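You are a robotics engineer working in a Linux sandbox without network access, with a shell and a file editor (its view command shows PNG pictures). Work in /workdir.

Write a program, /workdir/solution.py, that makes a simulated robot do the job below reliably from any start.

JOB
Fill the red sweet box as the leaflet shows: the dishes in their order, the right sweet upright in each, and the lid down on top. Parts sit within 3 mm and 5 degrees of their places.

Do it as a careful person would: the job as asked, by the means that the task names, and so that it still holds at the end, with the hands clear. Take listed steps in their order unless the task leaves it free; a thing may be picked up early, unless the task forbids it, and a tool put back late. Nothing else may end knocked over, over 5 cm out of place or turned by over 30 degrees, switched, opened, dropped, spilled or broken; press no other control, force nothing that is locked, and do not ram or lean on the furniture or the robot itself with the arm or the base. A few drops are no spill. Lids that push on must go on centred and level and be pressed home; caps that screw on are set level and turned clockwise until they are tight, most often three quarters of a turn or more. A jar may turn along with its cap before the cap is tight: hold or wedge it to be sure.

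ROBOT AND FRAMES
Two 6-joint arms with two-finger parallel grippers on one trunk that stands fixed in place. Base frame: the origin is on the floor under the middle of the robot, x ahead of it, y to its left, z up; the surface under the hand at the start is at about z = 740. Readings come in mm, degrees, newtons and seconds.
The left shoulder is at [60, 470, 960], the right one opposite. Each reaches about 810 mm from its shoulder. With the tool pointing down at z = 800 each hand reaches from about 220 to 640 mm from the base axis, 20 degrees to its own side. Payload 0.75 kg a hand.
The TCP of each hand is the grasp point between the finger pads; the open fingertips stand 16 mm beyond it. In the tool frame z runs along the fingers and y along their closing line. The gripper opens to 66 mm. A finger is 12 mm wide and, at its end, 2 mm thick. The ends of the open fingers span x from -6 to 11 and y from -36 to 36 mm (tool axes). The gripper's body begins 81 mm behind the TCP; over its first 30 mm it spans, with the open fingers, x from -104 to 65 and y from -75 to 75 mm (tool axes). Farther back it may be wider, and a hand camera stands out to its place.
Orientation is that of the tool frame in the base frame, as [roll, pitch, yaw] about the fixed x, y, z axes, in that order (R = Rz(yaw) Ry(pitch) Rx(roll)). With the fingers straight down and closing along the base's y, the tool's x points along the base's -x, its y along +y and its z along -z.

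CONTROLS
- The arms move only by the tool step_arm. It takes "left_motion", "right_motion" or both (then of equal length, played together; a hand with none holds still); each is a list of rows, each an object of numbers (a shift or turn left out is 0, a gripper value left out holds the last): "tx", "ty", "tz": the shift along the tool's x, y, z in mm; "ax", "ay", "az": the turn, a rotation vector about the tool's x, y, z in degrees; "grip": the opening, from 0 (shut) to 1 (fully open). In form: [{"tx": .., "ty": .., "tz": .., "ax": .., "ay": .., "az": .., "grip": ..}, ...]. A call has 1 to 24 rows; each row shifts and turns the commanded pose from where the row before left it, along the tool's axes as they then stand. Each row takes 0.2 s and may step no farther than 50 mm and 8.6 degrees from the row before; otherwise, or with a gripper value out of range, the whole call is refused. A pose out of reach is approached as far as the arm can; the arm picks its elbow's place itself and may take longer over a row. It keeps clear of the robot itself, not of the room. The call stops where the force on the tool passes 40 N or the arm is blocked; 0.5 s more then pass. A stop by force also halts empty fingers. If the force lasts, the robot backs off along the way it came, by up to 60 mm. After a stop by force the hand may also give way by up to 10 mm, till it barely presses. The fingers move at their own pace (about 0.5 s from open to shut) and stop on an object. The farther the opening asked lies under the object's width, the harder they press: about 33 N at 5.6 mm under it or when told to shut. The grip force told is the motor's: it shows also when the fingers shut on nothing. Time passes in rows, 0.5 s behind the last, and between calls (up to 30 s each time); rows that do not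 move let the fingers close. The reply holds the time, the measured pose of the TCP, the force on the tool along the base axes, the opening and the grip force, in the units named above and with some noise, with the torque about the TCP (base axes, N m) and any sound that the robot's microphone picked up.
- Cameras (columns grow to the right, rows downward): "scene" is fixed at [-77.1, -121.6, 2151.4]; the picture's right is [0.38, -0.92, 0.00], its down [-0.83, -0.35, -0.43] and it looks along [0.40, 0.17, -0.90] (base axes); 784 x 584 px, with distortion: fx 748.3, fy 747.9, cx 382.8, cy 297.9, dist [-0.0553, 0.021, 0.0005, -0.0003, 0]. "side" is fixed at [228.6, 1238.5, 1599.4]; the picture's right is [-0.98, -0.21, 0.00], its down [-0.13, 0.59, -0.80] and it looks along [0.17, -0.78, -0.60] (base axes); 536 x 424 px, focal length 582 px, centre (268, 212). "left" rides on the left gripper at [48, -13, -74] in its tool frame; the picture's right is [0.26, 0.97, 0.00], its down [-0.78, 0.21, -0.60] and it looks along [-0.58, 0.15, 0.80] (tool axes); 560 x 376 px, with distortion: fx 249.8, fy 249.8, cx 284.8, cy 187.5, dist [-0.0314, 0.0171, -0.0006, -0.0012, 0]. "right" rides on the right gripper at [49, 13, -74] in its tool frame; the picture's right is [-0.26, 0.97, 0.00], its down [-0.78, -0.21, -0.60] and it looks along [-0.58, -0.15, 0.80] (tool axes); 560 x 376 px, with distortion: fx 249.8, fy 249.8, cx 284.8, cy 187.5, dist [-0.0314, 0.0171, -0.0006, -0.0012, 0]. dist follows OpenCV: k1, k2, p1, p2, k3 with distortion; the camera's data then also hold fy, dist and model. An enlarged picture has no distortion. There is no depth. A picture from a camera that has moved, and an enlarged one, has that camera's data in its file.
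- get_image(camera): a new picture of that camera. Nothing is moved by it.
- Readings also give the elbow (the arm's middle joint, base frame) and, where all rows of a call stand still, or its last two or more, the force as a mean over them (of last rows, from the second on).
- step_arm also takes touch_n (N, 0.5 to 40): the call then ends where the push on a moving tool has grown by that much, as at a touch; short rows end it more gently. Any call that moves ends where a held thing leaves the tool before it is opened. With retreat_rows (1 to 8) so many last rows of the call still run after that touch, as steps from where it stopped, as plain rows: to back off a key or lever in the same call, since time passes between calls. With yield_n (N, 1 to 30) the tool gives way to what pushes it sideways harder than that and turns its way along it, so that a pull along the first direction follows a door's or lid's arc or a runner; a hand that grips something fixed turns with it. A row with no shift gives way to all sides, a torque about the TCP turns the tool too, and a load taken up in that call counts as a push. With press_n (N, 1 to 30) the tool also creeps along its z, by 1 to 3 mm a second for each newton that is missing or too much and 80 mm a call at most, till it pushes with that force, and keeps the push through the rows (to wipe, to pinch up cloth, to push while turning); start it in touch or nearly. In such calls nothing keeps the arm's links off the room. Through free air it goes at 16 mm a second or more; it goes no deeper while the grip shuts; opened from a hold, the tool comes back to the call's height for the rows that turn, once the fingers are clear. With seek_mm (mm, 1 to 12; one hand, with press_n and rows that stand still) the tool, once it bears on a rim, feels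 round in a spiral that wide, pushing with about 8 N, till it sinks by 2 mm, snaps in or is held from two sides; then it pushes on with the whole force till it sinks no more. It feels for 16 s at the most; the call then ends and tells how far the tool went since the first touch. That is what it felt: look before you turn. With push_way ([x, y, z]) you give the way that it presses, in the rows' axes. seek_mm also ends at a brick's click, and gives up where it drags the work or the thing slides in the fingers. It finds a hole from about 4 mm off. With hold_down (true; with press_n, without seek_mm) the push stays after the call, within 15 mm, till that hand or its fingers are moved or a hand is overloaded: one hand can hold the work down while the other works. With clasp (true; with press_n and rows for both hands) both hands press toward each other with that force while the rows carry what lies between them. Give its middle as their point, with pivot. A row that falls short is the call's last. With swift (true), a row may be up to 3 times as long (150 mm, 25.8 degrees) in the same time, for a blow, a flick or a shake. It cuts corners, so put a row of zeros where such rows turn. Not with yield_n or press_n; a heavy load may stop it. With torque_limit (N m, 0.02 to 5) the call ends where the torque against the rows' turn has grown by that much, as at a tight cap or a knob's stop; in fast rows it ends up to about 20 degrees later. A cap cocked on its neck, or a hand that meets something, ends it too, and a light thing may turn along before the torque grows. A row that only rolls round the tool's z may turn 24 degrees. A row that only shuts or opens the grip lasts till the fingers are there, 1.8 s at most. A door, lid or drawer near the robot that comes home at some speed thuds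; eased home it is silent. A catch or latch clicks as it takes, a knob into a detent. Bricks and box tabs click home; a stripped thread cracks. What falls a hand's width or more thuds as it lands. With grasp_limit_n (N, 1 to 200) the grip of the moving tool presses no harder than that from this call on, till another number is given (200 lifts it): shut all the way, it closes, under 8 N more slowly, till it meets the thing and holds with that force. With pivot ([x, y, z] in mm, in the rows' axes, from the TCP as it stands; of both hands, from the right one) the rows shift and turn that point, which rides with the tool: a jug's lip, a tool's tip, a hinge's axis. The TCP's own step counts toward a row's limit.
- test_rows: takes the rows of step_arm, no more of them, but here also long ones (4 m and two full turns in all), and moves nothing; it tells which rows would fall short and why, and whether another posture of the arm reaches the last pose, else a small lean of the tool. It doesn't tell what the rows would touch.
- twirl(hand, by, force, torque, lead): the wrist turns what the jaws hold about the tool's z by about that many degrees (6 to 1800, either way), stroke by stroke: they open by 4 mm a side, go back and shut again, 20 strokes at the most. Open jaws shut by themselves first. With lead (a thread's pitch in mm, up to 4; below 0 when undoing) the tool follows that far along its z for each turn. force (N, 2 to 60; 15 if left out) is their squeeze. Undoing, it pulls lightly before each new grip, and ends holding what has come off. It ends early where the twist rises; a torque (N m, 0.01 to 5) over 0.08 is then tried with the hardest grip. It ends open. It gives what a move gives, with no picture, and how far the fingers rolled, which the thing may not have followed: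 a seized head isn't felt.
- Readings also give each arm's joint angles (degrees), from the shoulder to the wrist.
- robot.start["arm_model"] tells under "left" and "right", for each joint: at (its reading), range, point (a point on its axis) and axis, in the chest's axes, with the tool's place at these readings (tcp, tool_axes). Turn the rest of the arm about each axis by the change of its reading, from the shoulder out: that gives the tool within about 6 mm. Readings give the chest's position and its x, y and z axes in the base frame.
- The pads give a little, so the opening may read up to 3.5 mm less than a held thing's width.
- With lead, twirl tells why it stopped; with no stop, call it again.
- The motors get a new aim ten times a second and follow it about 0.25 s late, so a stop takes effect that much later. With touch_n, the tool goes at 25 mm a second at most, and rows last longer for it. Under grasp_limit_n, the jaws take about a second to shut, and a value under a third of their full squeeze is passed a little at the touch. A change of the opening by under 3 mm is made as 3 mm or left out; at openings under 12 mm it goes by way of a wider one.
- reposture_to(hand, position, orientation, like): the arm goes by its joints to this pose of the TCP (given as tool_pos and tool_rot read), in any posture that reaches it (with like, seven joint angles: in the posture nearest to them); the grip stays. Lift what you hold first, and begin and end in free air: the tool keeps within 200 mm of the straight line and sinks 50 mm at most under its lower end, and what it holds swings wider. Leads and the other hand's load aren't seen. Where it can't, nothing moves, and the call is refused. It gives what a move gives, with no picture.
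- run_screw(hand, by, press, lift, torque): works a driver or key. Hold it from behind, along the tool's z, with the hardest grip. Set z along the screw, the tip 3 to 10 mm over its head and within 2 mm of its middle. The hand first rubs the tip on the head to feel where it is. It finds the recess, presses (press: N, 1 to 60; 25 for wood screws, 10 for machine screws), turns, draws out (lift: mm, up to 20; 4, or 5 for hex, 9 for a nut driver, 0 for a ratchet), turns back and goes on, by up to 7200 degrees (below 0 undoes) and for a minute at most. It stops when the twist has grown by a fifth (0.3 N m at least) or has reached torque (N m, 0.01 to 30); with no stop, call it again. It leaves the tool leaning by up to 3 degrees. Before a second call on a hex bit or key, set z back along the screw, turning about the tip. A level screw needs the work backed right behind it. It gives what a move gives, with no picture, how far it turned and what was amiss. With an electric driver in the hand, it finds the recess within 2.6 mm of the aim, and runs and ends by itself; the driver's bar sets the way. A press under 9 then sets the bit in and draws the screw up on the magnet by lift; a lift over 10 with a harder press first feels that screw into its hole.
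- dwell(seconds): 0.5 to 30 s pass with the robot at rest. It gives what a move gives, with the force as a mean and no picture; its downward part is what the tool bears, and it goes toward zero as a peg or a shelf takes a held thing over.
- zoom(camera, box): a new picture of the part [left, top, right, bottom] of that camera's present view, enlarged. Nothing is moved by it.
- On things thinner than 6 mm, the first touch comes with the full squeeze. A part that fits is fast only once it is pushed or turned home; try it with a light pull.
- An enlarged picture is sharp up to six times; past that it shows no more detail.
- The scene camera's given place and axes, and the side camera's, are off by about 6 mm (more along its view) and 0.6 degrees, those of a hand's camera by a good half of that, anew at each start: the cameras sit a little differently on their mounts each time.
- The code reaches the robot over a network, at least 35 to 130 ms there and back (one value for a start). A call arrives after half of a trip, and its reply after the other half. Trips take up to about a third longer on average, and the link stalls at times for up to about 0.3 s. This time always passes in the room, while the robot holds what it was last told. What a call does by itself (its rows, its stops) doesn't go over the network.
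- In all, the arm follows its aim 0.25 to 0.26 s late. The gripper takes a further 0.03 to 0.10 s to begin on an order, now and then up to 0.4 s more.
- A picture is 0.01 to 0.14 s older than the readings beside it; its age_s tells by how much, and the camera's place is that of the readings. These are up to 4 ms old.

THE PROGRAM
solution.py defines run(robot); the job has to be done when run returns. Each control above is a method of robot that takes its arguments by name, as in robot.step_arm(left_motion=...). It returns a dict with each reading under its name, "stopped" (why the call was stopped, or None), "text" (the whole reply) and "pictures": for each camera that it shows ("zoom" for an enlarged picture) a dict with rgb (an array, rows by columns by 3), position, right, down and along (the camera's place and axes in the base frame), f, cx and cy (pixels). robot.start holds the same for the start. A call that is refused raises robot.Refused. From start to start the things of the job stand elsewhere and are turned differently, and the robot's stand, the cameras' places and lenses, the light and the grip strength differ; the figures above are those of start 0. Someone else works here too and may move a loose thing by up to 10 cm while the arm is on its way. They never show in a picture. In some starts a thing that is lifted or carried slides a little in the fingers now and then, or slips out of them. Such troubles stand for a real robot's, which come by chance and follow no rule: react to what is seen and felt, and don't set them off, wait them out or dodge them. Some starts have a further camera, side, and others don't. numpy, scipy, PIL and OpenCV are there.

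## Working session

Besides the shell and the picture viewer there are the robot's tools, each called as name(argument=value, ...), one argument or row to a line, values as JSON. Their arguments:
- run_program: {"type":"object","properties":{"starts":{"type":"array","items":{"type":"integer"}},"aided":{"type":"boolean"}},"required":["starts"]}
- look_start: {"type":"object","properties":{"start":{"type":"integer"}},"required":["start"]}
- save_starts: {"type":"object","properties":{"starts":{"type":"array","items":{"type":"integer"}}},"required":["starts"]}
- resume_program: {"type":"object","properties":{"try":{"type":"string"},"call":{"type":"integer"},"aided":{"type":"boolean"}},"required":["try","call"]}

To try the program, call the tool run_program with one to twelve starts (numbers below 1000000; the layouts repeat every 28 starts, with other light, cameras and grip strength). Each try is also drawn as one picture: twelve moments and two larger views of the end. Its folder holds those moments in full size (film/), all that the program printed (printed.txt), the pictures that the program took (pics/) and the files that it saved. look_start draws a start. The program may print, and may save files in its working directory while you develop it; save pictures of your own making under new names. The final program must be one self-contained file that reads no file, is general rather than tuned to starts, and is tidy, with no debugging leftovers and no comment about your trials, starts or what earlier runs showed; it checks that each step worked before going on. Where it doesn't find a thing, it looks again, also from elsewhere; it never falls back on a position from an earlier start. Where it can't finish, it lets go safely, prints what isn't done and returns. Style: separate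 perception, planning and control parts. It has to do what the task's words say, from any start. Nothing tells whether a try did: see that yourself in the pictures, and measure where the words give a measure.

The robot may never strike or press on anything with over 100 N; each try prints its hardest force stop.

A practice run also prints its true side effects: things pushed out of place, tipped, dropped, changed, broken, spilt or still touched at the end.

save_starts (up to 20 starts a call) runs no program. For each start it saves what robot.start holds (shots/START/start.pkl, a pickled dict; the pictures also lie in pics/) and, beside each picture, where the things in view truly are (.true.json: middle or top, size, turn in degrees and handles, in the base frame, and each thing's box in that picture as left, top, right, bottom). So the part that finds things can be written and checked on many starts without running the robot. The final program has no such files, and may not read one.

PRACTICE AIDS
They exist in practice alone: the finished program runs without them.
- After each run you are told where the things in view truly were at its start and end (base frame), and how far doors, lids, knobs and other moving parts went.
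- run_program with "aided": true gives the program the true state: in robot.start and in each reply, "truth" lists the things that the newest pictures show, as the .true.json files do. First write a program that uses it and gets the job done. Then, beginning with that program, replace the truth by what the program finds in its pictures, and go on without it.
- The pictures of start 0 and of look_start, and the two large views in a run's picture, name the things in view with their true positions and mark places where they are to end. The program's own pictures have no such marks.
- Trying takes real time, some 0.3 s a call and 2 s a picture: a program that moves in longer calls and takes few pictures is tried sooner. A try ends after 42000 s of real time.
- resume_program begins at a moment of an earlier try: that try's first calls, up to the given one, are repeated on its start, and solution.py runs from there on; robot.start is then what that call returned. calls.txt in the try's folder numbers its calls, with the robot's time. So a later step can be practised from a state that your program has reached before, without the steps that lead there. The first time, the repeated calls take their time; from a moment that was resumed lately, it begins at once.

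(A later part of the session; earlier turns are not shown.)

```bash
cd /workdir; ls; ls dev src runs shots | head -100
```

```text
dev
pics
runs
shots
solution.py
src
start0
dev:
ba0.pkl
ba1.pkl
ba2.pkl
base.py
cams0.pkl
e1.py
e2.py
e3.py
m1.png
m2.png
m3.png
mont.py
t1.py
t2.py
t3.py
t4.py
t5.py
v0.py

runs:
002_start0
003_start0
004_start0
005_start12
005_start3

shots:
0
1
10
11
12
13
14
15
16
17
18
19
2
3
4
5
6
7
8
9

src:
a_geometry.py
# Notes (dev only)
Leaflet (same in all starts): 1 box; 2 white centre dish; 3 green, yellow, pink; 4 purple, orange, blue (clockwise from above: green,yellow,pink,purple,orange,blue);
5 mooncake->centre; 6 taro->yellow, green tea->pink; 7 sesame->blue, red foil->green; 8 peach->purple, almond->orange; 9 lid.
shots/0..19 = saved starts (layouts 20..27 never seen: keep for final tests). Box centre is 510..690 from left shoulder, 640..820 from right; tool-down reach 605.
Arm = ViperX/ALOHA2 (upper 300+60 offset, fore 300, wrist->TCP 200); dev/base.py has fk/ik + experiment helper X. Calls start from last COMMANDED pose.
Joint hysteresis (q-qcmd, deg): q1 +-.36, q2 .7+-.8, q3 -.25+-.55, q4..6 +-.25; decaying dither (8 rows) gives ~0.8mm sigma. runs/004_start0 has close-ups (*.png+*.pkl).
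Keep prints short (run_program replies are long). Sim runs about real time.
```

```bash
cd /workdir; cat src/a_geometry.py; cat dev/base.py
```

```text
import itertools

import cv2
import numpy as np
from scipy.spatial.transform import Rotation

# ======================================================================================
# Geometry (mm and degrees; a pose is a 4 x 4 matrix, a twist is [shift, rotation vector])
# ======================================================================================

UP = np.array([0.0, 0.0, 1.0])
norm = np.linalg.norm


def unit(v):
    v = np.asarray(v, float)
    return v / np.maximum(norm(v, axis=-1, keepdims=True), 1e-12)


def turn(vector):
    return Rotation.from_rotvec(np.asarray(vector, float), degrees=True).as_matrix()


def turn_vector(rotation):
    return Rotation.from_matrix(rotation).as_rotvec(degrees=True)


def about(axis, angle):
    """Rotation about the x (0), y (1) or z (2) axis."""
    c, s = np.cos(np.radians(angle)), np.sin(np.radians(angle))
    i, j = (axis + 1) % 3, (axis + 2) % 3
    rotation = np.eye(3)
    rotation[i, i], rotation[i, j], rotation[j, i], rotation[j, j] = c, -s, s, c
    return rotation


def pose(position=(0, 0, 0), rotation=None):
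    result = np.eye(4)
    result[:3, 3] = position
    if rotation is not None:
        result[:3, :3] = rotation
    return result


def flat_pose(x, y, z, yaw=0.0):
    return pose((x, y, z), about(2, yaw))


def inverse(p):
    return pose(-p[:3, :3].T @ p[:3, 3], p[:3, :3].T)


def apply(p, points):
    return np.asarray(points, float) @ p[:3, :3].T + p[:3, 3]


def shifted(p, shift):
    return pose(p[:3, 3] + shift, p[:3, :3])


def twisted(p, twist):
    """The pose shifted, and turned about its own origin, along its parent's axes."""
    return pose(p[:3, 3] + twist[:3], turn(twist[3:]) @ p[:3, :3])


def twist_between(a, b):
    return np.r_[b[:3, 3] - a[:3, 3], turn_vector(b[:3, :3] @ a[:3, :3].T)]


def yaw_of(p):
    return np.degrees(np.arctan2(p[1, 0] - p[0, 1], p[0, 0] + p[1, 1]))


def tilt_of(p):
    return np.degrees(np.arccos(np.clip(p[2, 2], -1, 1)))


def wrap(angle, period=360.0):
    return (angle + period / 2) % period - period / 2


def heading(angle):
    return np.array([np.cos(np.radians(angle)), np.sin(np.radians(angle)), 0.0])


def cross_matrix(v):
    return np.array([[0, -v[2], v[1]], [v[2], 0, -v[0]], [-v[1], v[0], 0.0]])


def carry_twist(origin, target):
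    """Matrix that restates a twist about one point as the same motion about another."""
    matrix = np.eye(6)
    matrix[:3, 3:] = -cross_matrix(np.radians(np.asarray(target) - origin))
    return matrix
import numpy as np, cv2, pickle, time
from scipy.spatial.transform import Rotation as Rot
np.set_printoptions(precision=2, suppress=True, linewidth=200)
def rv(v): return Rot.from_rotvec(np.asarray(v,float),degrees=True).as_matrix()
def rpy(a): return Rot.from_euler('xyz',a,degrees=True).as_matrix()
def logR(R): return Rot.from_matrix(R).as_rotvec(degrees=True)
DOWN=np.diag([-1.,1,-1])
def toolR(yaw=0,tilt=0,tdir=0):
    """tool down, turned by yaw about z, then leaned by tilt so that it points toward tdir"""
    a=np.radians(tdir)
    return rv(np.array([np.sin(a),-np.cos(a),0])*tilt)@rv([0,0,yaw])@DOWN
class X:
    def __init__(s,robot):
        s.r=robot; s.last=robot.start; s.log=[]; s.cmd={h:s.pose(h) for h in ('left','right')}; s.n=0
    def pose(s,h): return np.array(s.last[h+'_tool_pos'],float), rpy(s.last[h+'_tool_rot'])
    def note(s,tag,r,**k):
        d={a:b for a,b in r.items() if a not in('pictures',)}; d['tag']=tag; d.update(k); d['cmd']={h:(c[0].copy(),c[1].copy()) for h,c in s.cmd.items()}
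        d['pics']={c:{a:b for a,b in p.items() if a!='rgb'} for c,p in r.get('pictures',{}).items()}
        s.log.append(d)
    def rows(s,h,p,R,step=40,astep=7,grip=None,n=None):
        p0,R0=s.cmd[h]; p=np.array(p,float); w=logR(R0.T@R)
        n=n or max(1,int(np.ceil(max(np.linalg.norm(p-p0)/step,np.linalg.norm(w)/astep))))
        out=[]
        for i in range(n):
            Ri=R0@rv(w*i/n); t=Ri.T@(p-p0)/n
            d=dict(zip(('tx','ty','tz','ax','ay','az'),map(float,np.r_[t,w/n])))
            if grip is not None: d['grip']=grip
            out.append(d)
        return out
    def move(s,h,p=None,R=None,hold=0,show=True,step=40,astep=7,grip=None,n=None,**kw):
        p=s.cmd[h][0] if p is None else np.array(p,float); R=s.cmd[h][1] if R is None else R
        rows=s.rows(h,p,R,step,astep,grip,n)+[{'tx':0.0}]*hold
        while rows:
            s.last=s.r.step_arm(**{h+'_motion':rows[:24]},**kw); rows=rows[24:]
            if s.last['stopped']: print('STOP',s.last['stopped']); break
        s.cmd[h]=(p,R); s.note('move',s.last,hand=h)
        if show: s.show(h)
        return s.last
    def rel(s,h,d,**k): return s.move(h,s.cmd[h][0]+np.array(d,float),**k)
    def show(s,h):
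        p,R=s.pose(h); c=s.cmd[h]
        print(f"t={s.last['t']:.1f}",h,'pos',p,'err',p-c[0],'rerr',logR(R@c[1].T),'F',s.last[h+'_ft_force'],'o',s.last[h+'_opening'],s.last[h+'_gripper_force'],'q',s.last[h+'_joint angles'],list(s.last.get('pictures',{})))
    def pic(s,cam,name,box=None):
        r=s.r.zoom(camera=cam,box=[int(b) for b in box]) if box is not None else s.r.get_image(camera=cam)
        p=r['pictures']['zoom' if box is not None else cam]
        cv2.imwrite(name+'.png',p['rgb'][:,:,::-1])
        d={a:b for a,b in p.items() if a!='rgb'}; d['read']={a:b for a,b in s.last.items() if a not in('pictures',)}; d['truth']=r.get('truth'); d['cam']=cam
        pickle.dump(d,open(name+'.pkl','wb'))
        return r
    def zoom_at(s,cam,P,half,name):
        c=s.r.start['pictures'][cam]; d=np.array(P,float)-c['position']
        z=d@c['along']; u=c['cx']+c['f']*(d@c['right'])/z; v=c['cy']+c['f']*(d@c['down'])/z; r=half*c['f']/z
        H,W=c['rgb'].shape[:2]
        return s.pic(cam,name,[max(0,u-r*1.34),max(0,v-r),min(W,u+r*1.34),min(H,v+r)])
    def save(s): pickle.dump(s.log,open('log.pkl','wb'))
SH={'left':np.array([60.,470,960]),'right':np.array([60.,-470,960])}
SG={'left':np.array([-1,1,1,-1,1,-1.]),'right':np.ones(6)}
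def Rx(a): return rv([a,0,0])
def Ry(a): return rv([0,a,0])
def Rz(a): return rv([0,0,a])
T0=np.array([[0,0,1.],[0,1,0],[-1,0,0]])
LT=200.
def fk(h,q):
    q=np.array(q)*SG[h]
    R=Rz(q[0])@Ry(q[1]); p=SH[h]+R@[60,0,300]
    R=R@Ry(q[2]-90); p=p+R@[300,0,0]
    R=R@Rx(q[3])@Ry(q[4])@Rx(q[5]); return p+R@[LT,0,0],R@T0
def ik(h,p,R):
    w=np.array(p)-R[:,2]*LT-SH[h]; q1=np.degrees(np.arctan2(w[1],w[0])); r=np.hypot(w[0],w[1]); d=np.hypot(r,w[2]); a=np.hypot(60,300); b=300
    el=np.degrees(np.arctan2(w[2],r)); A=np.degrees(np.arccos(np.clip((a*a+d*d-b*b)/(2*a*d),-1,1))); B=np.degrees(np.arccos(np.clip((b*b+d*d-a*a)/(2*b*d),-1,1)))
    q2=90-(el+A)-np.degrees(np.arctan2(60,300)); q3=(B-el)+90-q2
    M=(Rz(q1)@Ry(q2+q3-90)).T@R@T0.T
    e=Rot.from_matrix(M).as_euler('XYX',degrees=True)
    return np.array([q1,q2,q3,*e])*SG[h]
def q6(r,h): q=r[h+'_joint angles']; return np.array(q[:2]+q[3:])
def qrows(x,h,qs,grip=None):
    rows=[]
    for q in qs:
        p,R=fk(h,q); rows+=x.rows(h,p,R,n=1,grip=grip); x.cmd[h]=(p,R)
    return rows
def qgo(x,h,qs,tag='q',**k):
    rows=qrows(x,h,qs); x.last=x.r.step_arm(**{h+'_motion':rows},**k); x.note(tag,x.last,hand=h,qc=np.array(qs[-1])); return x.last
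def look(P,d,yaw,tilt=0,tdir=0,h='left'):
    R=toolR(yaw,tilt,tdir); s=-1 if h=='left' else 1
    c=np.array([48,13*s,-74.]); a=np.array([-.58,-.15*s,.8])
    return np.array(P)-R@(c+a*d),R
def jmove(x,h,q,**k):
    q0=ik(h,*x.cmd[h]); n=1
    while True:
        qs=[q0+(q-q0)*(i/n) for i in range(n+1)]; F=[fk(h,a) for a in qs]
        if all(np.linalg.norm(a[0]-b[0])<45 and np.linalg.norm(logR(a[1].T@b[1]))<8.4 for a,b in zip(F,F[1:])): break
        n+=1
    qs=qs[1:]+[q]
    while qs:
        r=qgo(x,h,qs[:24],'j',**k); qs=qs[24:]
        if r['stopped']: print('STOP',r['stopped'])
def park(x,h):
    a=-80 if h=='left' else 80
    jmove(x,h,ik(h,SH[h]+[290*np.cos(np.radians(a)),290*np.sin(np.radians(a)),40],toolR(a)))
def survey(x):
    x.pic('scene','s')
    for i,P in enumerate([(px,py,750) for px in (370,620) for py in (-450,-150,150,450)]):
        try: x.zoom_at('scene',P,170,f's{i}')
        except Exception as e: print(i,str(e)[:80])
```

```bash
cd /workdir; cat dev/v0.py; cat dev/e3.py
```

```text
exec(open('/workdir/src/a_geometry.py').read())
import pickle, json, glob
np.set_printoptions(precision=2, suppress=True, linewidth=200)
def ring(angles,dists,inset,z):
    n=np.array([heading(a)[:2] for a in angles]); d=np.array(dists,float)-inset
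    return np.array([[*np.linalg.solve([n[i-1],n[i]],[d[i-1],d[i]]),z] for i in range(len(n))])
class Shape:
    def __init__(s): s.tris=[]; s.E=[]
    def edge(s,a,b,n1,n2,crease,tag):
        k=max(1,int(round(norm(b-a)/9)))
        for i in range(k): s.E.append((a+(b-a)*(i+.5)/k,(b-a)/k/2,n1,n2,crease,tag))
    def strip(s,rings,creases,closed=True,caps=(True,True),tag='',corners=()):
        rings=np.array(rings,float); m,n=rings.shape[:2]; segs=range(n if closed else n-1)
        N=np.zeros((m+1,n,3)); N[0]=-UP; N[m]=UP
        for j in range(m-1):
            for i in segs:
                a,b,c,d=rings[j,i],rings[j,(i+1)%n],rings[j+1,(i+1)%n],rings[j+1,i]
                N[j+1,i]=unit(np.cross(c-a,d-b)); s.tris+=[(a,b,c),(a,c,d)]
        for j,c in ((0,caps[0]),(m-1,caps[1])):
            if c: s.tris+=[(rings[j,0],rings[j,i],rings[j,i+1]) for i in range(1,n-1)]
        for j in range(m):
            if creases[j] is not None:
                for i in segs: s.edge(rings[j,i],rings[j,(i+1)%n],N[j,i],N[j+1,i],creases[j],f'{tag}{j}')
        for j in corners:
            for i in segs: s.edge(rings[j,i],rings[j+1,i],N[j+1,i-1],N[j+1,i],0,tag+'c')
    def done(s):
        s.tris=np.array(s.tris); s.mid,s.half,s.n1,s.n2,s.crease,s.tag=[np.array(c) for c in zip(*s.E)]; return s
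HEX=[30,90,150,210,270,330]
G=dict(fl=101,flz=6,wo=96.5,woz=14.5,wt=95.2,wi=93.7,wi2=93,wiz=15,bz=4,rib=30.5,rw=1.3,rz=7,rt=8.5,dw=3,dh=26,db=0,do=0,lz=38,lt=99.5,lh=40,go=80.5,gi=77.5,sp=1.5,gz=40.5)
def box(g):
    s=Shape(); P=[(g['fl'],0),(g['fl'],g['flz']),(g['wo'],g['flz']),(g['wo'],g['woz']),(g['wt'],16),(g['wi'],16),(g['wi2'],g['wiz']),(g['wi2'],g['bz'])]
    s.strip([ring(HEX,[a]*6,0,z) for a,z in P],[0,1,None,1,0,1,0,1],tag='b')
    c=ring(HEX,[g['rib']]*6,0,0); o=ring(HEX,[93]*6,0,0)
    for i in range(6):
        for a,b in ((c[i-1],c[i]),(c[i],o[i])):
            n=unit(np.cross(b-a,UP))
            s.strip([[a+n*w+UP*z,b+n*w+UP*z] for w,z in ((g['rw'],g['bz']),(g['rw'],g['rz']),(0,g['rt']),(-g['rw'],g['rz']),(-g['rw'],g['bz']))],[None,1,0,1,None],False,(0,0),'r')
    return s.done()
FAN=([90,210,270,330],[29,28.75,29,28.75])
def dish(g,A,D):
    s=Shape(); s.strip([ring(A,D,i,z) for i,z in ((g['db'],0),(g['do'],g['dh']),(g['dw'],g['dh']),(g['dw'],4))],[0,1,1,None],tag='d'); return s.done()
def lid(g):
    s=Shape(); s.strip([ring(HEX,[a]*6,0,z) for a,z in ((101,0),(101,g['lz']),(g['lt'],g['lh']),(g['go'],g['lh']),(g['gi'],g['lh']+.01),(g['gi'],g['lh']-2))],[0,0,0,1,1,None],caps=(0,0),tag='l')
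    for k in range(6):
        d=heading(60*k); n=np.cross(d,UP)
        s.strip([[d*20+n*w+UP*z,d*86+n*w+UP*z] for w,z in ((g['sp'],g['gz']-1.5),(g['sp'],g['gz']),(-g['sp'],g['gz']),(-g['sp'],g['gz']-1.5))],[0,0,0,0],False,(0,0),'s')
    s=s.done(); s.n2[s.tag=='s3']=-UP; return s
def shapes(g):
    f=dish(g,*FAN); return dict(box=box(g),white=dish(g,HEX,[28.5]*6),lid=lid(g),**{c:f for c in 'pink yellow green blue orange purple'.split()})
def fingers(opening,m=2.5):
    T=[]
    for sg in (-1,1):
        s=Shape(); y=opening/2
        s.strip([[(x0-m,sg*(y+y0-m),z),(x1+m,sg*(y+y0-m),z),(x1+m,sg*(y+y1+m),z),(x0-m,sg*(y+y1+m),z)] for x0,x1,y0,y1,z in ((-3,9,0,2,16+m),(-19,18,3,20,-30),(-27,30,3,24,-50),(-27,30,3,24,-66))],[None]*4); T+=s.tris
    return np.array(T)
def hidden(eye,P,tris):
    if not len(tris) or not len(P): return np.zeros(len(P),bool)
    a,b,c=(tris-eye).transpose(1,0,2); D=P-eye; L=norm(D,axis=1)
    vol=np.einsum('ij,ij->i',a,np.cross(b,c)); sg=np.sign(vol)[:,None]
    u,v,w=D@(np.cross(a,b)*sg).T,D@(np.cross(b,c)*sg).T,D@(np.cross(c,a)*sg).T
    return ((u>=0)&(v>=0)&(w>=0)&((u+v+w)*(1-0.6/L)[:,None]>np.abs(vol))).any(1)
NB=12
class View:
    def __init__(s,p):
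        rgb=p['rgb']; s.f,s.cx,s.cy=p['f'],p['cx'],p['cy']
        if 'dist' in p:
            K=np.array([[s.f,0,s.cx],[0,p['fy'],s.cy],[0,0,1]]); K2=K.copy(); K2[1,1]=s.f
            mx,my=cv2.initUndistortRectifyMap(K,np.array(p['dist']),None,K2,rgb.shape[1::-1],cv2.CV_32FC1); rgb=cv2.remap(rgb,mx,my,cv2.INTER_CUBIC,borderMode=cv2.BORDER_REPLICATE)
        s.rgb=rgb; s.h,s.w=rgb.shape[:2]
        s.pose=pose(p['position'],Rotation.from_matrix(np.c_[p['right'],p['down'],p['along']]).as_matrix())
        s.log=np.log(cv2.GaussianBlur(rgb.astype(np.float32),(0,0),0.6)+25); s._dt=None
    def pix(s,P):
        z=np.maximum(P[...,2:],1); return P[...,:2]/z*s.f+[s.cx,s.cy]
    def dt(s):
        if s._dt is None:
            L=cv2.GaussianBlur(s.log,(0,0),0.7); gx=cv2.Sobel(L,-1,1,0)/8; gy=cv2.Sobel(L,-1,0,1)/8
            xx,yy,xy=(gx*gx).sum(2),(gy*gy).sum(2),(gx*gy).sum(2)
            th=0.5*np.arctan2(2*xy,xx-yy); m=np.sqrt(xx+yy)*2000
            e=cv2.Canny((m*np.cos(th)).astype(np.int16),(m*np.sin(th)).astype(np.int16),60,130,L2gradient=True)>0; s.e=e
            s._dt=np.stack([cv2.distanceTransform((~(e&(np.abs(wrap(th-k*np.pi/NB,np.pi))<1.1*np.pi/NB))).astype(np.uint8),cv2.DIST_L2,3) for k in range(NB)])
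        return s._dt
def samples(view,cam,sh,T,occ):
    """edge pieces of shape sh at pose T visible from camera pose cam; occ: triangles in the same frame"""
    M=apply(T,sh.mid); eye=apply(inverse(T),cam[:3,3]); d=eye-sh.mid
    f1=(sh.n1*d).sum(1)>0; f2=(sh.n2*d).sum(1)>0
    C=apply(inverse(cam),M); uv=view.pix(C)
    ok=((f1!=f2)|(f1&(sh.crease>0)))&(C[:,2]>20)&(uv>4).all(1)&(uv<[view.w-5,view.h-5]).all(1)
    i=np.flatnonzero(ok); return i[~hidden(cam[:3,3],M[i],occ)]
def search(view,P,H,T,S,rng,n=1200,its=9):
    """P,H in a frame whose pose in the camera is T; S: 6xk spread of twists (camera axes, about T's origin)"""
    dt=view.dt(); C=apply(T,P); t=view.pix(apply(T,P+H))-view.pix(apply(T,P-H))
    b=np.round((np.arctan2(t[:,1],t[:,0])+np.pi/2)/np.pi*NB).astype(int)%NB; L=(C-T[:3,3]).astype(np.float32)
    def proj(Z):
        tw=Z@S.T; return view.pix(L@turn(tw[:,3:]).transpose(0,2,1).astype(np.float32)+(T[:3,3]+tw[:,None,:3]).astype(np.float32))
    Z=rng.normal(size=(n*3,S.shape[1])); Z[0]=0
    for it in range(its):
        uv=proj(Z); spread=np.sqrt(uv[:200].var(0).sum(1).mean()); sig=np.clip(spread*.25,1.2,10)
        u=np.clip(uv[...,0]+.5,0,view.w-1).astype(int); v=np.clip(uv[...,1]+.5,0,view.h-1).astype(int)
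        sc=np.exp(-.5*(np.minimum(dt[b,v,u],99)/sig)**2).mean(1)-.002*(Z**2).sum(1)
        E=Z[np.argsort(-sc)[:40]]
        Z=np.r_[E,E[rng.integers(0,40,n)//rng.integers(1,4,n)]+(E[rng.integers(0,40,n)]-E[rng.integers(0,40,n)])*rng.uniform(.1,.7,(n,1))]
    return twisted(T,S@Z[0]),sc.max()
def measure(view,A,B,reach):
    a,b=view.pix(A),view.pix(B); m=(a+b)/2; t=unit(b-a); nrm=np.c_[-t[:,1],t[:,0]]
    d=np.arange(-reach-1,reach+1.01,.5); s=np.linspace(-.4,.4,7)
    g=(m[:,None,None]+s[None,:,None,None]*(b-a)[:,None,None]+d[None,None,:,None]*nrm[:,None,None]).astype(np.float32).reshape(len(m),-1,2)
    pr=cv2.remap(view.log,g,None,cv2.INTER_LINEAR,borderMode=cv2.BORDER_REPLICATE).reshape(len(m),len(s),len(d),3).mean(1)
    gr=norm(pr[:,2:]-pr[:,:-2],axis=2); d=d[2:-2]; l,c,r=gr[:,:-2],gr[:,1:-1],gr[:,2:]
    pk=(c>l)&(c>=r)&(c>.025); off=d+.25*(l-r)/np.minimum(l-2*c+r,-1e-9)
    w=pk*c/(c+.1)*np.exp(-2*(d/reach)**2); k=w.argmax(1); i=np.arange(len(m))
    ok=pk[i,k]; return m+nrm*np.where(ok,off[i,k],0)[:,None],nrm,ok*(c/(c+.1))[i,k]
def polish(view,P,H,T,S,reaches=(5,4,3,2,2)):
    z=np.zeros(S.shape[1]); T0=T
    for reach in reaches:
        q,nrm,w=measure(view,apply(T,P-H),apply(T,P+H),reach)
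        for _ in range(3):
            C=apply(T,P); r=((q-view.pix(C))*nrm).sum(1)
            g=np.c_[nrm,-(nrm*C[:,:2]).sum(1)/C[:,2]]*view.f/C[:,2:]; J=np.c_[g,np.radians(np.cross(C-T[:3,3],g))]@S
            W=w/(1+(r/(reach*.3))**2); z=z+np.linalg.solve(J.T@(J*W[:,None])+np.eye(len(z)),J.T@(W*r)-z); T=twisted(T0,S@z)
    return T,((np.abs(r)<1)&(w>0)).mean(),r,w
def load(f):
    d=pickle.load(open(f+'.pkl','rb')); d['rgb']=cv2.imread(f+'.png')[:,:,::-1].copy(); return d
def draw(view,C,s=2,im=None,col=(255,255,0)):
    if im is None: im=cv2.resize((255*(view.rgb[:,:,::-1]/255.)**.75).astype(np.uint8),None,fx=s,fy=s,interpolation=cv2.INTER_CUBIC)
    for u,v in (view.pix(C)+.5)*s-.5: cv2.circle(im,(int(u*8),int(v*8)),8,col,-1,cv2.LINE_AA,3)
    return im
KEY={'lacquer sweet box':'box','sweet box lid':'lid','small mooncake':'mooncake','green tea cake':'tea','red foil sweet':'foil'}
def key(n): return KEY.get(n,n.split()[0])
def truth(s):
    T={}
    for f in glob.glob(f'/workdir/shots/{s}/pics/*.true.json'):
        for t in json.load(open(f))['things']: T[key(t['name'])]=t
    return T
def run(robot):
    x=X(robot); T={t['name']:np.array(t['centre']) for t in robot.start['truth']}; rng=np.random.default_rng(int(T['sweet box lid'][0]))
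    B=T['lacquer sweet box']; Ld=T['sweet box lid']
    park(x,'right'); park(x,'left'); survey(x)
    for i,d in enumerate([(230,-130,110),(230,-60,110),(230,60,110),(230,130,110)]): x.zoom_at('scene',B+d,70,f'leaf{i}')
    for h,N in (('left',30),('right',18)):
        x.move(h,show=False); jmove(x,h,ik(h,SH[h]+[330,0,40],toolR(0)))
        Q=[]
        while len(Q)<N:
            if h=='left': c=[B,B,B,T['orange fan dish'],T['pink fan dish'],T['yellow fan dish']][len(Q)%6]; z=rng.uniform(830,890)
            else: c=[Ld,Ld,B*.5+Ld*.5-[80,0,0]][len(Q)%3]; z=rng.uniform(870,920)
            az=np.degrees(np.arctan2(*(c-SH[h])[1::-1])); R=toolR(az+rng.uniform(-170,170),rng.uniform(0,35),az+rng.uniform(-60,60))
            s=-1 if h=='left' else 1; cc=R@[48,13*s,-74.]; a=R@[-.4,-.1*s,.9]; d=(750-z-cc[2])/a[2]
            p=np.r_[c[:2]-(cc+a*d)[:2],z]; w=p-R[:,2]*200-SH[h]
            if np.linalg.norm(w)>597 or d>300 or p[0]>B[0]+50: continue
            q=ik(h,p,R)
            if q[4]<22 or abs(q[5])>170 or q[1]>68: continue
            Q.append(q)
        Q.sort(key=lambda q:q[5]+rng.normal()*30)
        for i,q in enumerate(Q):
            p,R=fk(h,q); jmove(x,h,ik(h,[p[0],p[1],930],R)); jmove(x,h,q+rng.normal(0,1,6)); jmove(x,h,q)
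            x.pic(h,f'{h}{i:02d}')
            if h=='left' or i%3==0: x.pic(h,f'{h}{i:02d}_z',[175,50,395,198])
            jmove(x,h,ik(h,[p[0],p[1],930],R))
        if h=='left':
            jmove(x,h,ik(h,[420,620,860],toolR(0)))
            for g in (1,.75,.5,.25,0):
                x.move(h,grip=g,show=False); x.pic(h,f'f{g}'); x.pic(h,f'f{g}_z',[165,80,385,228])
            x.move(h,grip=1,show=False)
        jmove(x,h,ik(h,SH[h]+[330,0,40],toolR(0))); park(x,h)
    x.save()
```

View /workdir/start0/pics/000_scene.png

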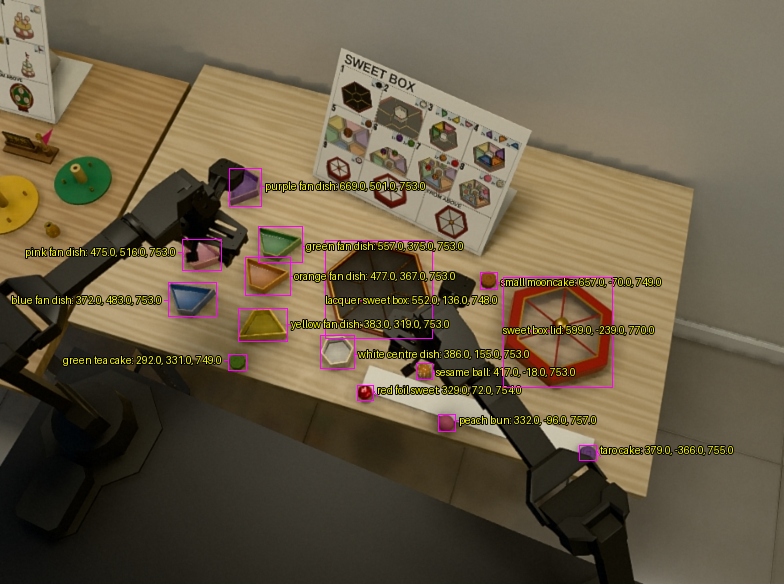

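```bash
cd /workdir; ls runs/004_start0 runs/005_start3 runs/002_start0 | tr '\n' ' '; cat dev/mont.py; cat dev/t5.py; cat dev/t4.py | head -80
```

```text
runs/002_start0: calls.txt film.png printed.txt solution.py z0.png z1.png z2.png z3.png z4.png z5.png z6.png z7.png  runs/004_start0: alm1.pkl alm1.png alm1_z3.pkl alm1_z3.png box1.pkl box1.png box1_z2.pkl box1_z2.png box1_z5.pkl box1_z5.png box2.pkl box2.png box2_z2.pkl box2_z2.png box2_z5.pkl box2_z5.png calls.txt film.png g1.pkl g1.png g1b.pkl g1b.png g2.pkl g2.png g2b.pkl g2b.png lid1.pkl lid1.png lid1_z1.4.pkl lid1_z1.4.png lid1_z4.pkl lid1_z4.png lid2.pkl lid2.png lid2_z4.pkl lid2_z4.png log.pkl ora1.pkl ora1.png ora1_z1.5.pkl ora1_z1.5.png ora1_z4.pkl ora1_z4.png pea1.pkl pea1.png pea1_z3.pkl pea1_z3.png printed.txt red1.pkl red1.png red1_z3.pkl red1_z3.png ses1.pkl ses1.png ses1_z3.pkl ses1_z3.png solution.py tar1.pkl tar1.png tar1_z3.pkl tar1_z3.png tea1.pkl tea1.png tea1_z3.pkl tea1_z3.png whi1.pkl whi1.png whi1_z2.pkl whi1_z2.png yel1.pkl yel1.png yel1_z1.5.pkl yel1_z1.5.png yel1_z4.pkl yel1_z4.png  runs/005_start3: calls.txt f0.25.pkl f0.25.png f0.25_z.pkl f0.25_z.png f0.5.pkl f0.5.png f0.5_z.pkl f0.5_z.png f0.75.pkl f0.75.png f0.75_z.pkl f0.75_z.png f0.pkl f0.png f0_z.pkl f0_z.png f1.pkl f1.png f1_z.pkl f1_z.png film film.png leaf0.pkl leaf0.png leaf1.pkl leaf1.png leaf2.pkl leaf2.png leaf3.pkl leaf3.png left00.pkl left00.png left00_z.pkl left00_z.png left01.pkl left01.png left01_z.pkl left01_z.png left02.pkl left02.png left02_z.pkl left02_z.png left03.pkl left03.png left03_z.pkl left03_z.png left04.pkl left04.png left04_z.pkl left04_z.png left05.pkl left05.png left05_z.pkl left05_z.png left06.pkl left06.png left06_z.pkl left06_z.png left07.pkl left07.png left07_z.pkl left07_z.png left08.pkl left08.png left08_z.pkl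 left08_z.png left09.pkl left09.png left09_z.pkl left09_z.png left10.pkl left10.png left10_z.pkl left10_z.png left11.pkl left11.png left11_z.pkl left11_z.png left12.pkl left12.png left12_z.pkl left12_z.png left13.pkl left13.png left13_z.pkl left13_z.png left14.pkl left14.png left14_z.pkl left14_z.png left15.pkl left15.png left15_z.pkl left15_z.png left16.pkl left16.png left16_z.pkl left16_z.png left17.pkl left17.png left17_z.pkl left17_z.png left18.pkl left18.png left18_z.pkl left18_z.png left19.pkl left19.png left19_z.pkl left19_z.png left20.pkl left20.png left20_z.pkl left20_z.png left21.pkl left21.png left21_z.pkl left21_z.png left22.pkl left22.png left22_z.pkl left22_z.png left23.pkl left23.png left23_z.pkl left23_z.png left24.pkl left24.png left24_z.pkl left24_z.png left25.pkl left25.png left25_z.pkl left25_z.png left26.pkl left26.png left26_z.pkl left26_z.png left27.pkl left27.png left27_z.pkl left27_z.png left28.pkl left28.png left28_z.pkl left28_z.png left29.pkl left29.png left29_z.pkl left29_z.png log.pkl pics printed.txt right00.pkl right00.png right00_z.pkl right00_z.png right01.pkl right01.png right02.pkl right02.png right03.pkl right03.png right03_z.pkl right03_z.png right04.pkl right04.png right05.pkl right05.png right06.pkl right06.png right06_z.pkl right06_z.png right07.pkl right07.png right08.pkl right08.png right09.pkl right09.png right09_z.pkl right09_z.png right10.pkl right10.png right11.pkl right11.png right12.pkl right12.png right12_z.pkl right12_z.png right13.pkl right13.png right14.pkl right14.png right15.pkl right15.png right15_z.pkl right15_z.png right16.pkl right16.png right17.pkl right17.png s.pkl s.png s0.pkl s0.png s1.pkl s1.png s2.pkl s2.png s3.pkl s3.png s4.pkl s4.png s5.pkl s5.png s6.pkl s6.png s7.pkl s7.png solution.py import sys, cv2, numpy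 as np
def mont(files, cols, out, scale=1.0, labels=None):
    ims=[cv2.imread(f) if isinstance(f,str) else f for f in files]
    ims=[cv2.resize(i,None,fx=scale,fy=scale,interpolation=cv2.INTER_AREA) for i in ims]
    h=max(i.shape[0] for i in ims); w=max(i.shape[1] for i in ims)
    rows=(len(ims)+cols-1)//cols
    M=np.zeros((rows*h,cols*w,3),np.uint8)
    for k,i in enumerate(ims):
        r,c=divmod(k,cols); M[r*h:r*h+i.shape[0],c*w:c*w+i.shape[1]]=i
        if labels: cv2.putText(M,str(labels[k]),(c*w+4,r*h+16),0,0.5,(0,255,255),1)
    cv2.imwrite(out,M)
if __name__=='__main__':
    out,cols,scale=sys.argv[1],int(sys.argv[2]),float(sys.argv[3])
    mont(sys.argv[4:],cols,out,scale,[f[-28:] for f in sys.argv[4:]])
exec(open('/workdir/dev/v0.py').read())
import sys; sys.path.insert(0,'/workdir/dev'); from mont import mont
from scipy.optimize import least_squares
# per finger: x0,x1,y0,y1,ztip0,ztip1 ; upper ring at z=-16: x0,x1,y0(at x0),y0(at x1),y1
F0=np.array([-2,9,0,1.3,16,16,-13,14,2.4,2.4,13.]*2)
def fshape(F,op):
    s=Shape()
    for sg,f in zip((-1,1),F.reshape(2,-1)):
        y=op/2; r1=[(f[0],sg*(y+f[2]),f[4]),(f[1],sg*(y+f[2]),f[5]),(f[1],sg*(y+f[3]),f[5]),(f[0],sg*(y+f[3]),f[4])]
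        r0=[(f[6],sg*(y+f[8]),-16),(f[7],sg*(y+f[9]),-16),(f[7],sg*(y+f[10]),-16),(f[6],sg*(y+f[10]),-16)]
        s.strip([r0[::sg],r1[::sg]],[None,0],corners=(0,))
    return s.done()
M0={(3,'left'):[2.7,-1.5,-6.5],(12,'left'):[-6,-1.3,9.9],(3,'right'):[-2.5,3.5,-1.3],(12,'right'):[-3.3,3.8,1]}; V=[]; Ms={}; rng=np.random.default_rng(0)
for s,h in M0:
    fs=glob.glob(f'/workdir/runs/005_start{s}/f[01]*.pkl') if h=='left' else sorted(glob.glob(f'/workdir/runs/005_start{s}/right*.pkl'))[:10]
    est=[]
    for f in fs:
        d=load(f[:-4]); v=View(d); r=d['read']; tool=pose(r[h+'_tool_pos'],Rotation.from_euler('xyz',r[h+'_tool_rot'],degrees=True).as_matrix()); Ms.setdefault((s,h),inverse(tool)@v.pose); V.append(((s,h),v,r[h+'_opening']))
        sh=fshape(F0,r[h+'_opening']); cam=shifted(Ms[s,h],M0[s,h]); i=samples(v,cam,sh,np.eye(4),sh.tris)
        if v.f<300: T,sc=search(v,sh.mid[i],sh.half[i],inverse(cam),np.diag([3,3,4,.01,.01,.01]),rng); est.append(inverse(T)[:3,3]-Ms[s,h][:3,3])
    print(s,h,np.median(est,0),M0[s,h]); Ms[s,h,0]=np.median(est,0)
x=np.r_[F0,np.ravel([np.r_[Ms[(*k,0)],0,0,0] for k in M0])]; ks=list(M0)
for reach in (14,10,6,4,3):
    obs=[]
    for k,v,op in V:
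        sh=fshape(x[:22],op); cam=twisted(Ms[k],x[22:].reshape(-1,6)[ks.index(k)]); i=samples(v,cam,sh,np.eye(4),sh.tris); T=inverse(cam)
        if op<20: i=i[sh.mid[i,2]>0]
        obs.append((i,*measure(v,apply(T,sh.mid[i]-sh.half[i]),apply(T,sh.mid[i]+sh.half[i]),reach if v.f>300 else max(2,reach/2))))
    def res(x):
        R=[]; C={}
        for (k,v,op),(i,q,n,w) in zip(V,obs):
            if op not in C: C[op]=fshape(x[:22],op)
            R.append(((q-v.pix(apply(inverse(twisted(Ms[k],x[22:].reshape(-1,6)[ks.index(k)])),C[op].mid[i])))*n).sum(1)*w*2)
        m=x[22:].reshape(-1,6)
        return np.r_[np.concatenate(R),(x[:22]-F0)/4,((m[:,:3]-list(M0.values()))/1.).ravel(),m[:,3:].ravel()/.3,(x[2]-x[13])*10]
    r=least_squares(res,x,loss='soft_l1',max_nfev=4,diff_step=None); x=r.x
print(x[:22].reshape(2,-1)); print(x[22:].reshape(-1,6)); print(np.percentile(abs(r.fun),[50,90]))
exec(open('/workdir/dev/base.py').read()); exec(open('/workdir/dev/v0.py').read())
from scipy.optimize import least_squares
G,W,cams,reads=pickle.load(open('/workdir/dev/ba2.pkl','rb'))
def chain(h,q,L=np.zeros(4),ext=np.zeros((6,6))):
    q=q*SG[h]; T=pose(SH[h]); F=[]
    for i,(off,ax,a) in enumerate((((0,0,0),2,q[0]),((0,0,0),1,q[1]),((60,0,300+L[0]),1,q[2]-90),((300+L[1],0,0),0,q[3]),((0,0,0),1,q[4]),((0,0,0),0,q[5]))):
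        T=T@pose(off)
        if ext[i].any(): T=T@twisted(np.eye(4),ext[i])
        T=T@pose(rotation=about(ax,a)); F.append((T[:3,3],T[:3,ax]*SG[h][i]))
    return T@pose((200+L[2],0,0),T0),F
def torque(h,q):
    T,F=chain(h,q); m=[(2,(F[1][0]*.3+F[2][0]*.7),.79),(3,(F[2][0]*.45+F[3][0]*.55),.74),(6,F[4][0]+T[:3,2]*85-T[:3,0]*8,.75)]
    return np.array([sum(np.cross(c-F[i][0],[0,0,-9.81e-3*w])@F[i][1] for k,c,w in m if i<k) for i in range(6)])
np.set_printoptions(precision=2)
for s in (3,12):
  for h in('left','right'):
    K=[k for k in cams if reads[k][:2]==(s,h)]; Q=[ik(h,reads[k][4][:3,3],reads[k][4][:3,:3]) for k in K]; M=inverse(reads[K[0]][4])@reads[K[0]][3]; TQ=np.array([torque(h,q) for q in Q])
    blocks=dict(off=[3]*6,mount=[3,3,3,.5,.5,.5],base=[2,2,.5,.1,.1,.1],comp=[1e-3,1,1,2,2,1e-3],gain=[2]*6,L=[3]*3,sin=[1]*12,basef=[10]*3+[3]*3,mountf=[10]*3+[3]*3,ext=([1]*3+[.3]*3)*5)
    for use in (['off','mount','base'],['off','mount','base','comp'],['off','mount','base','comp','gain'],['off','mountf','basef','comp'],['off','mountf','basef','comp','gain','L','sin','ext']):
        sg=np.concatenate([blocks[u] for u in use])
        def split(z):
            x=z*sg; o=0; p={k:np.zeros(len(v)) for k,v in blocks.items()}
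            for u in use: p[u]=x[o:o+len(blocks[u])]; o+=len(blocks[u])
            return p
        def err(z):
            p=split(z); E=[]
            for k,q,t in zip(K,Q,TQ):
                T,_=chain(h,q+p['off']+p['comp']*t+p['gain']*q/100+p['sin'][:6]*np.sin(np.radians(q))+p['sin'][6:]*np.cos(np.radians(q)),p['L'],np.r_[p['base']+p['basef'],p['ext']].reshape(6,6))
                E.append(twist_between(T@twisted(M,p['mount']+p['mountf'])@pose((0,0,120)),cams[k]@pose((0,0,120))))
            return np.array(E)
        r=least_squares(lambda z:np.r_[(err(z)/[.3,.3,.3,.1,.1,.1]).ravel(),z],np.zeros(len(sg)),max_nfev=6); E=err(r.x)
        print(s,h,len(use),use[-1],'rms',np.sqrt((E**2).mean(0)))
        if use[-1]=='comp' and use[1]=='mountf': print('    ',*[f'{u}{v}' for u,v in split(r.x).items() if u in use])
```

```bash
cd /workdir; R=runs/004_start0; python dev/mont.py dev/m1.png 3 0.85 $R/box1.png $R/ora1.png $R/lid1.png $R/alm1_z3.png $R/pea1_z3.png $R/red1_z3.png $R/ses1_z3.png $R/tar1_z3.png $R/tea1_z3.png
```

```text
(no output)
```

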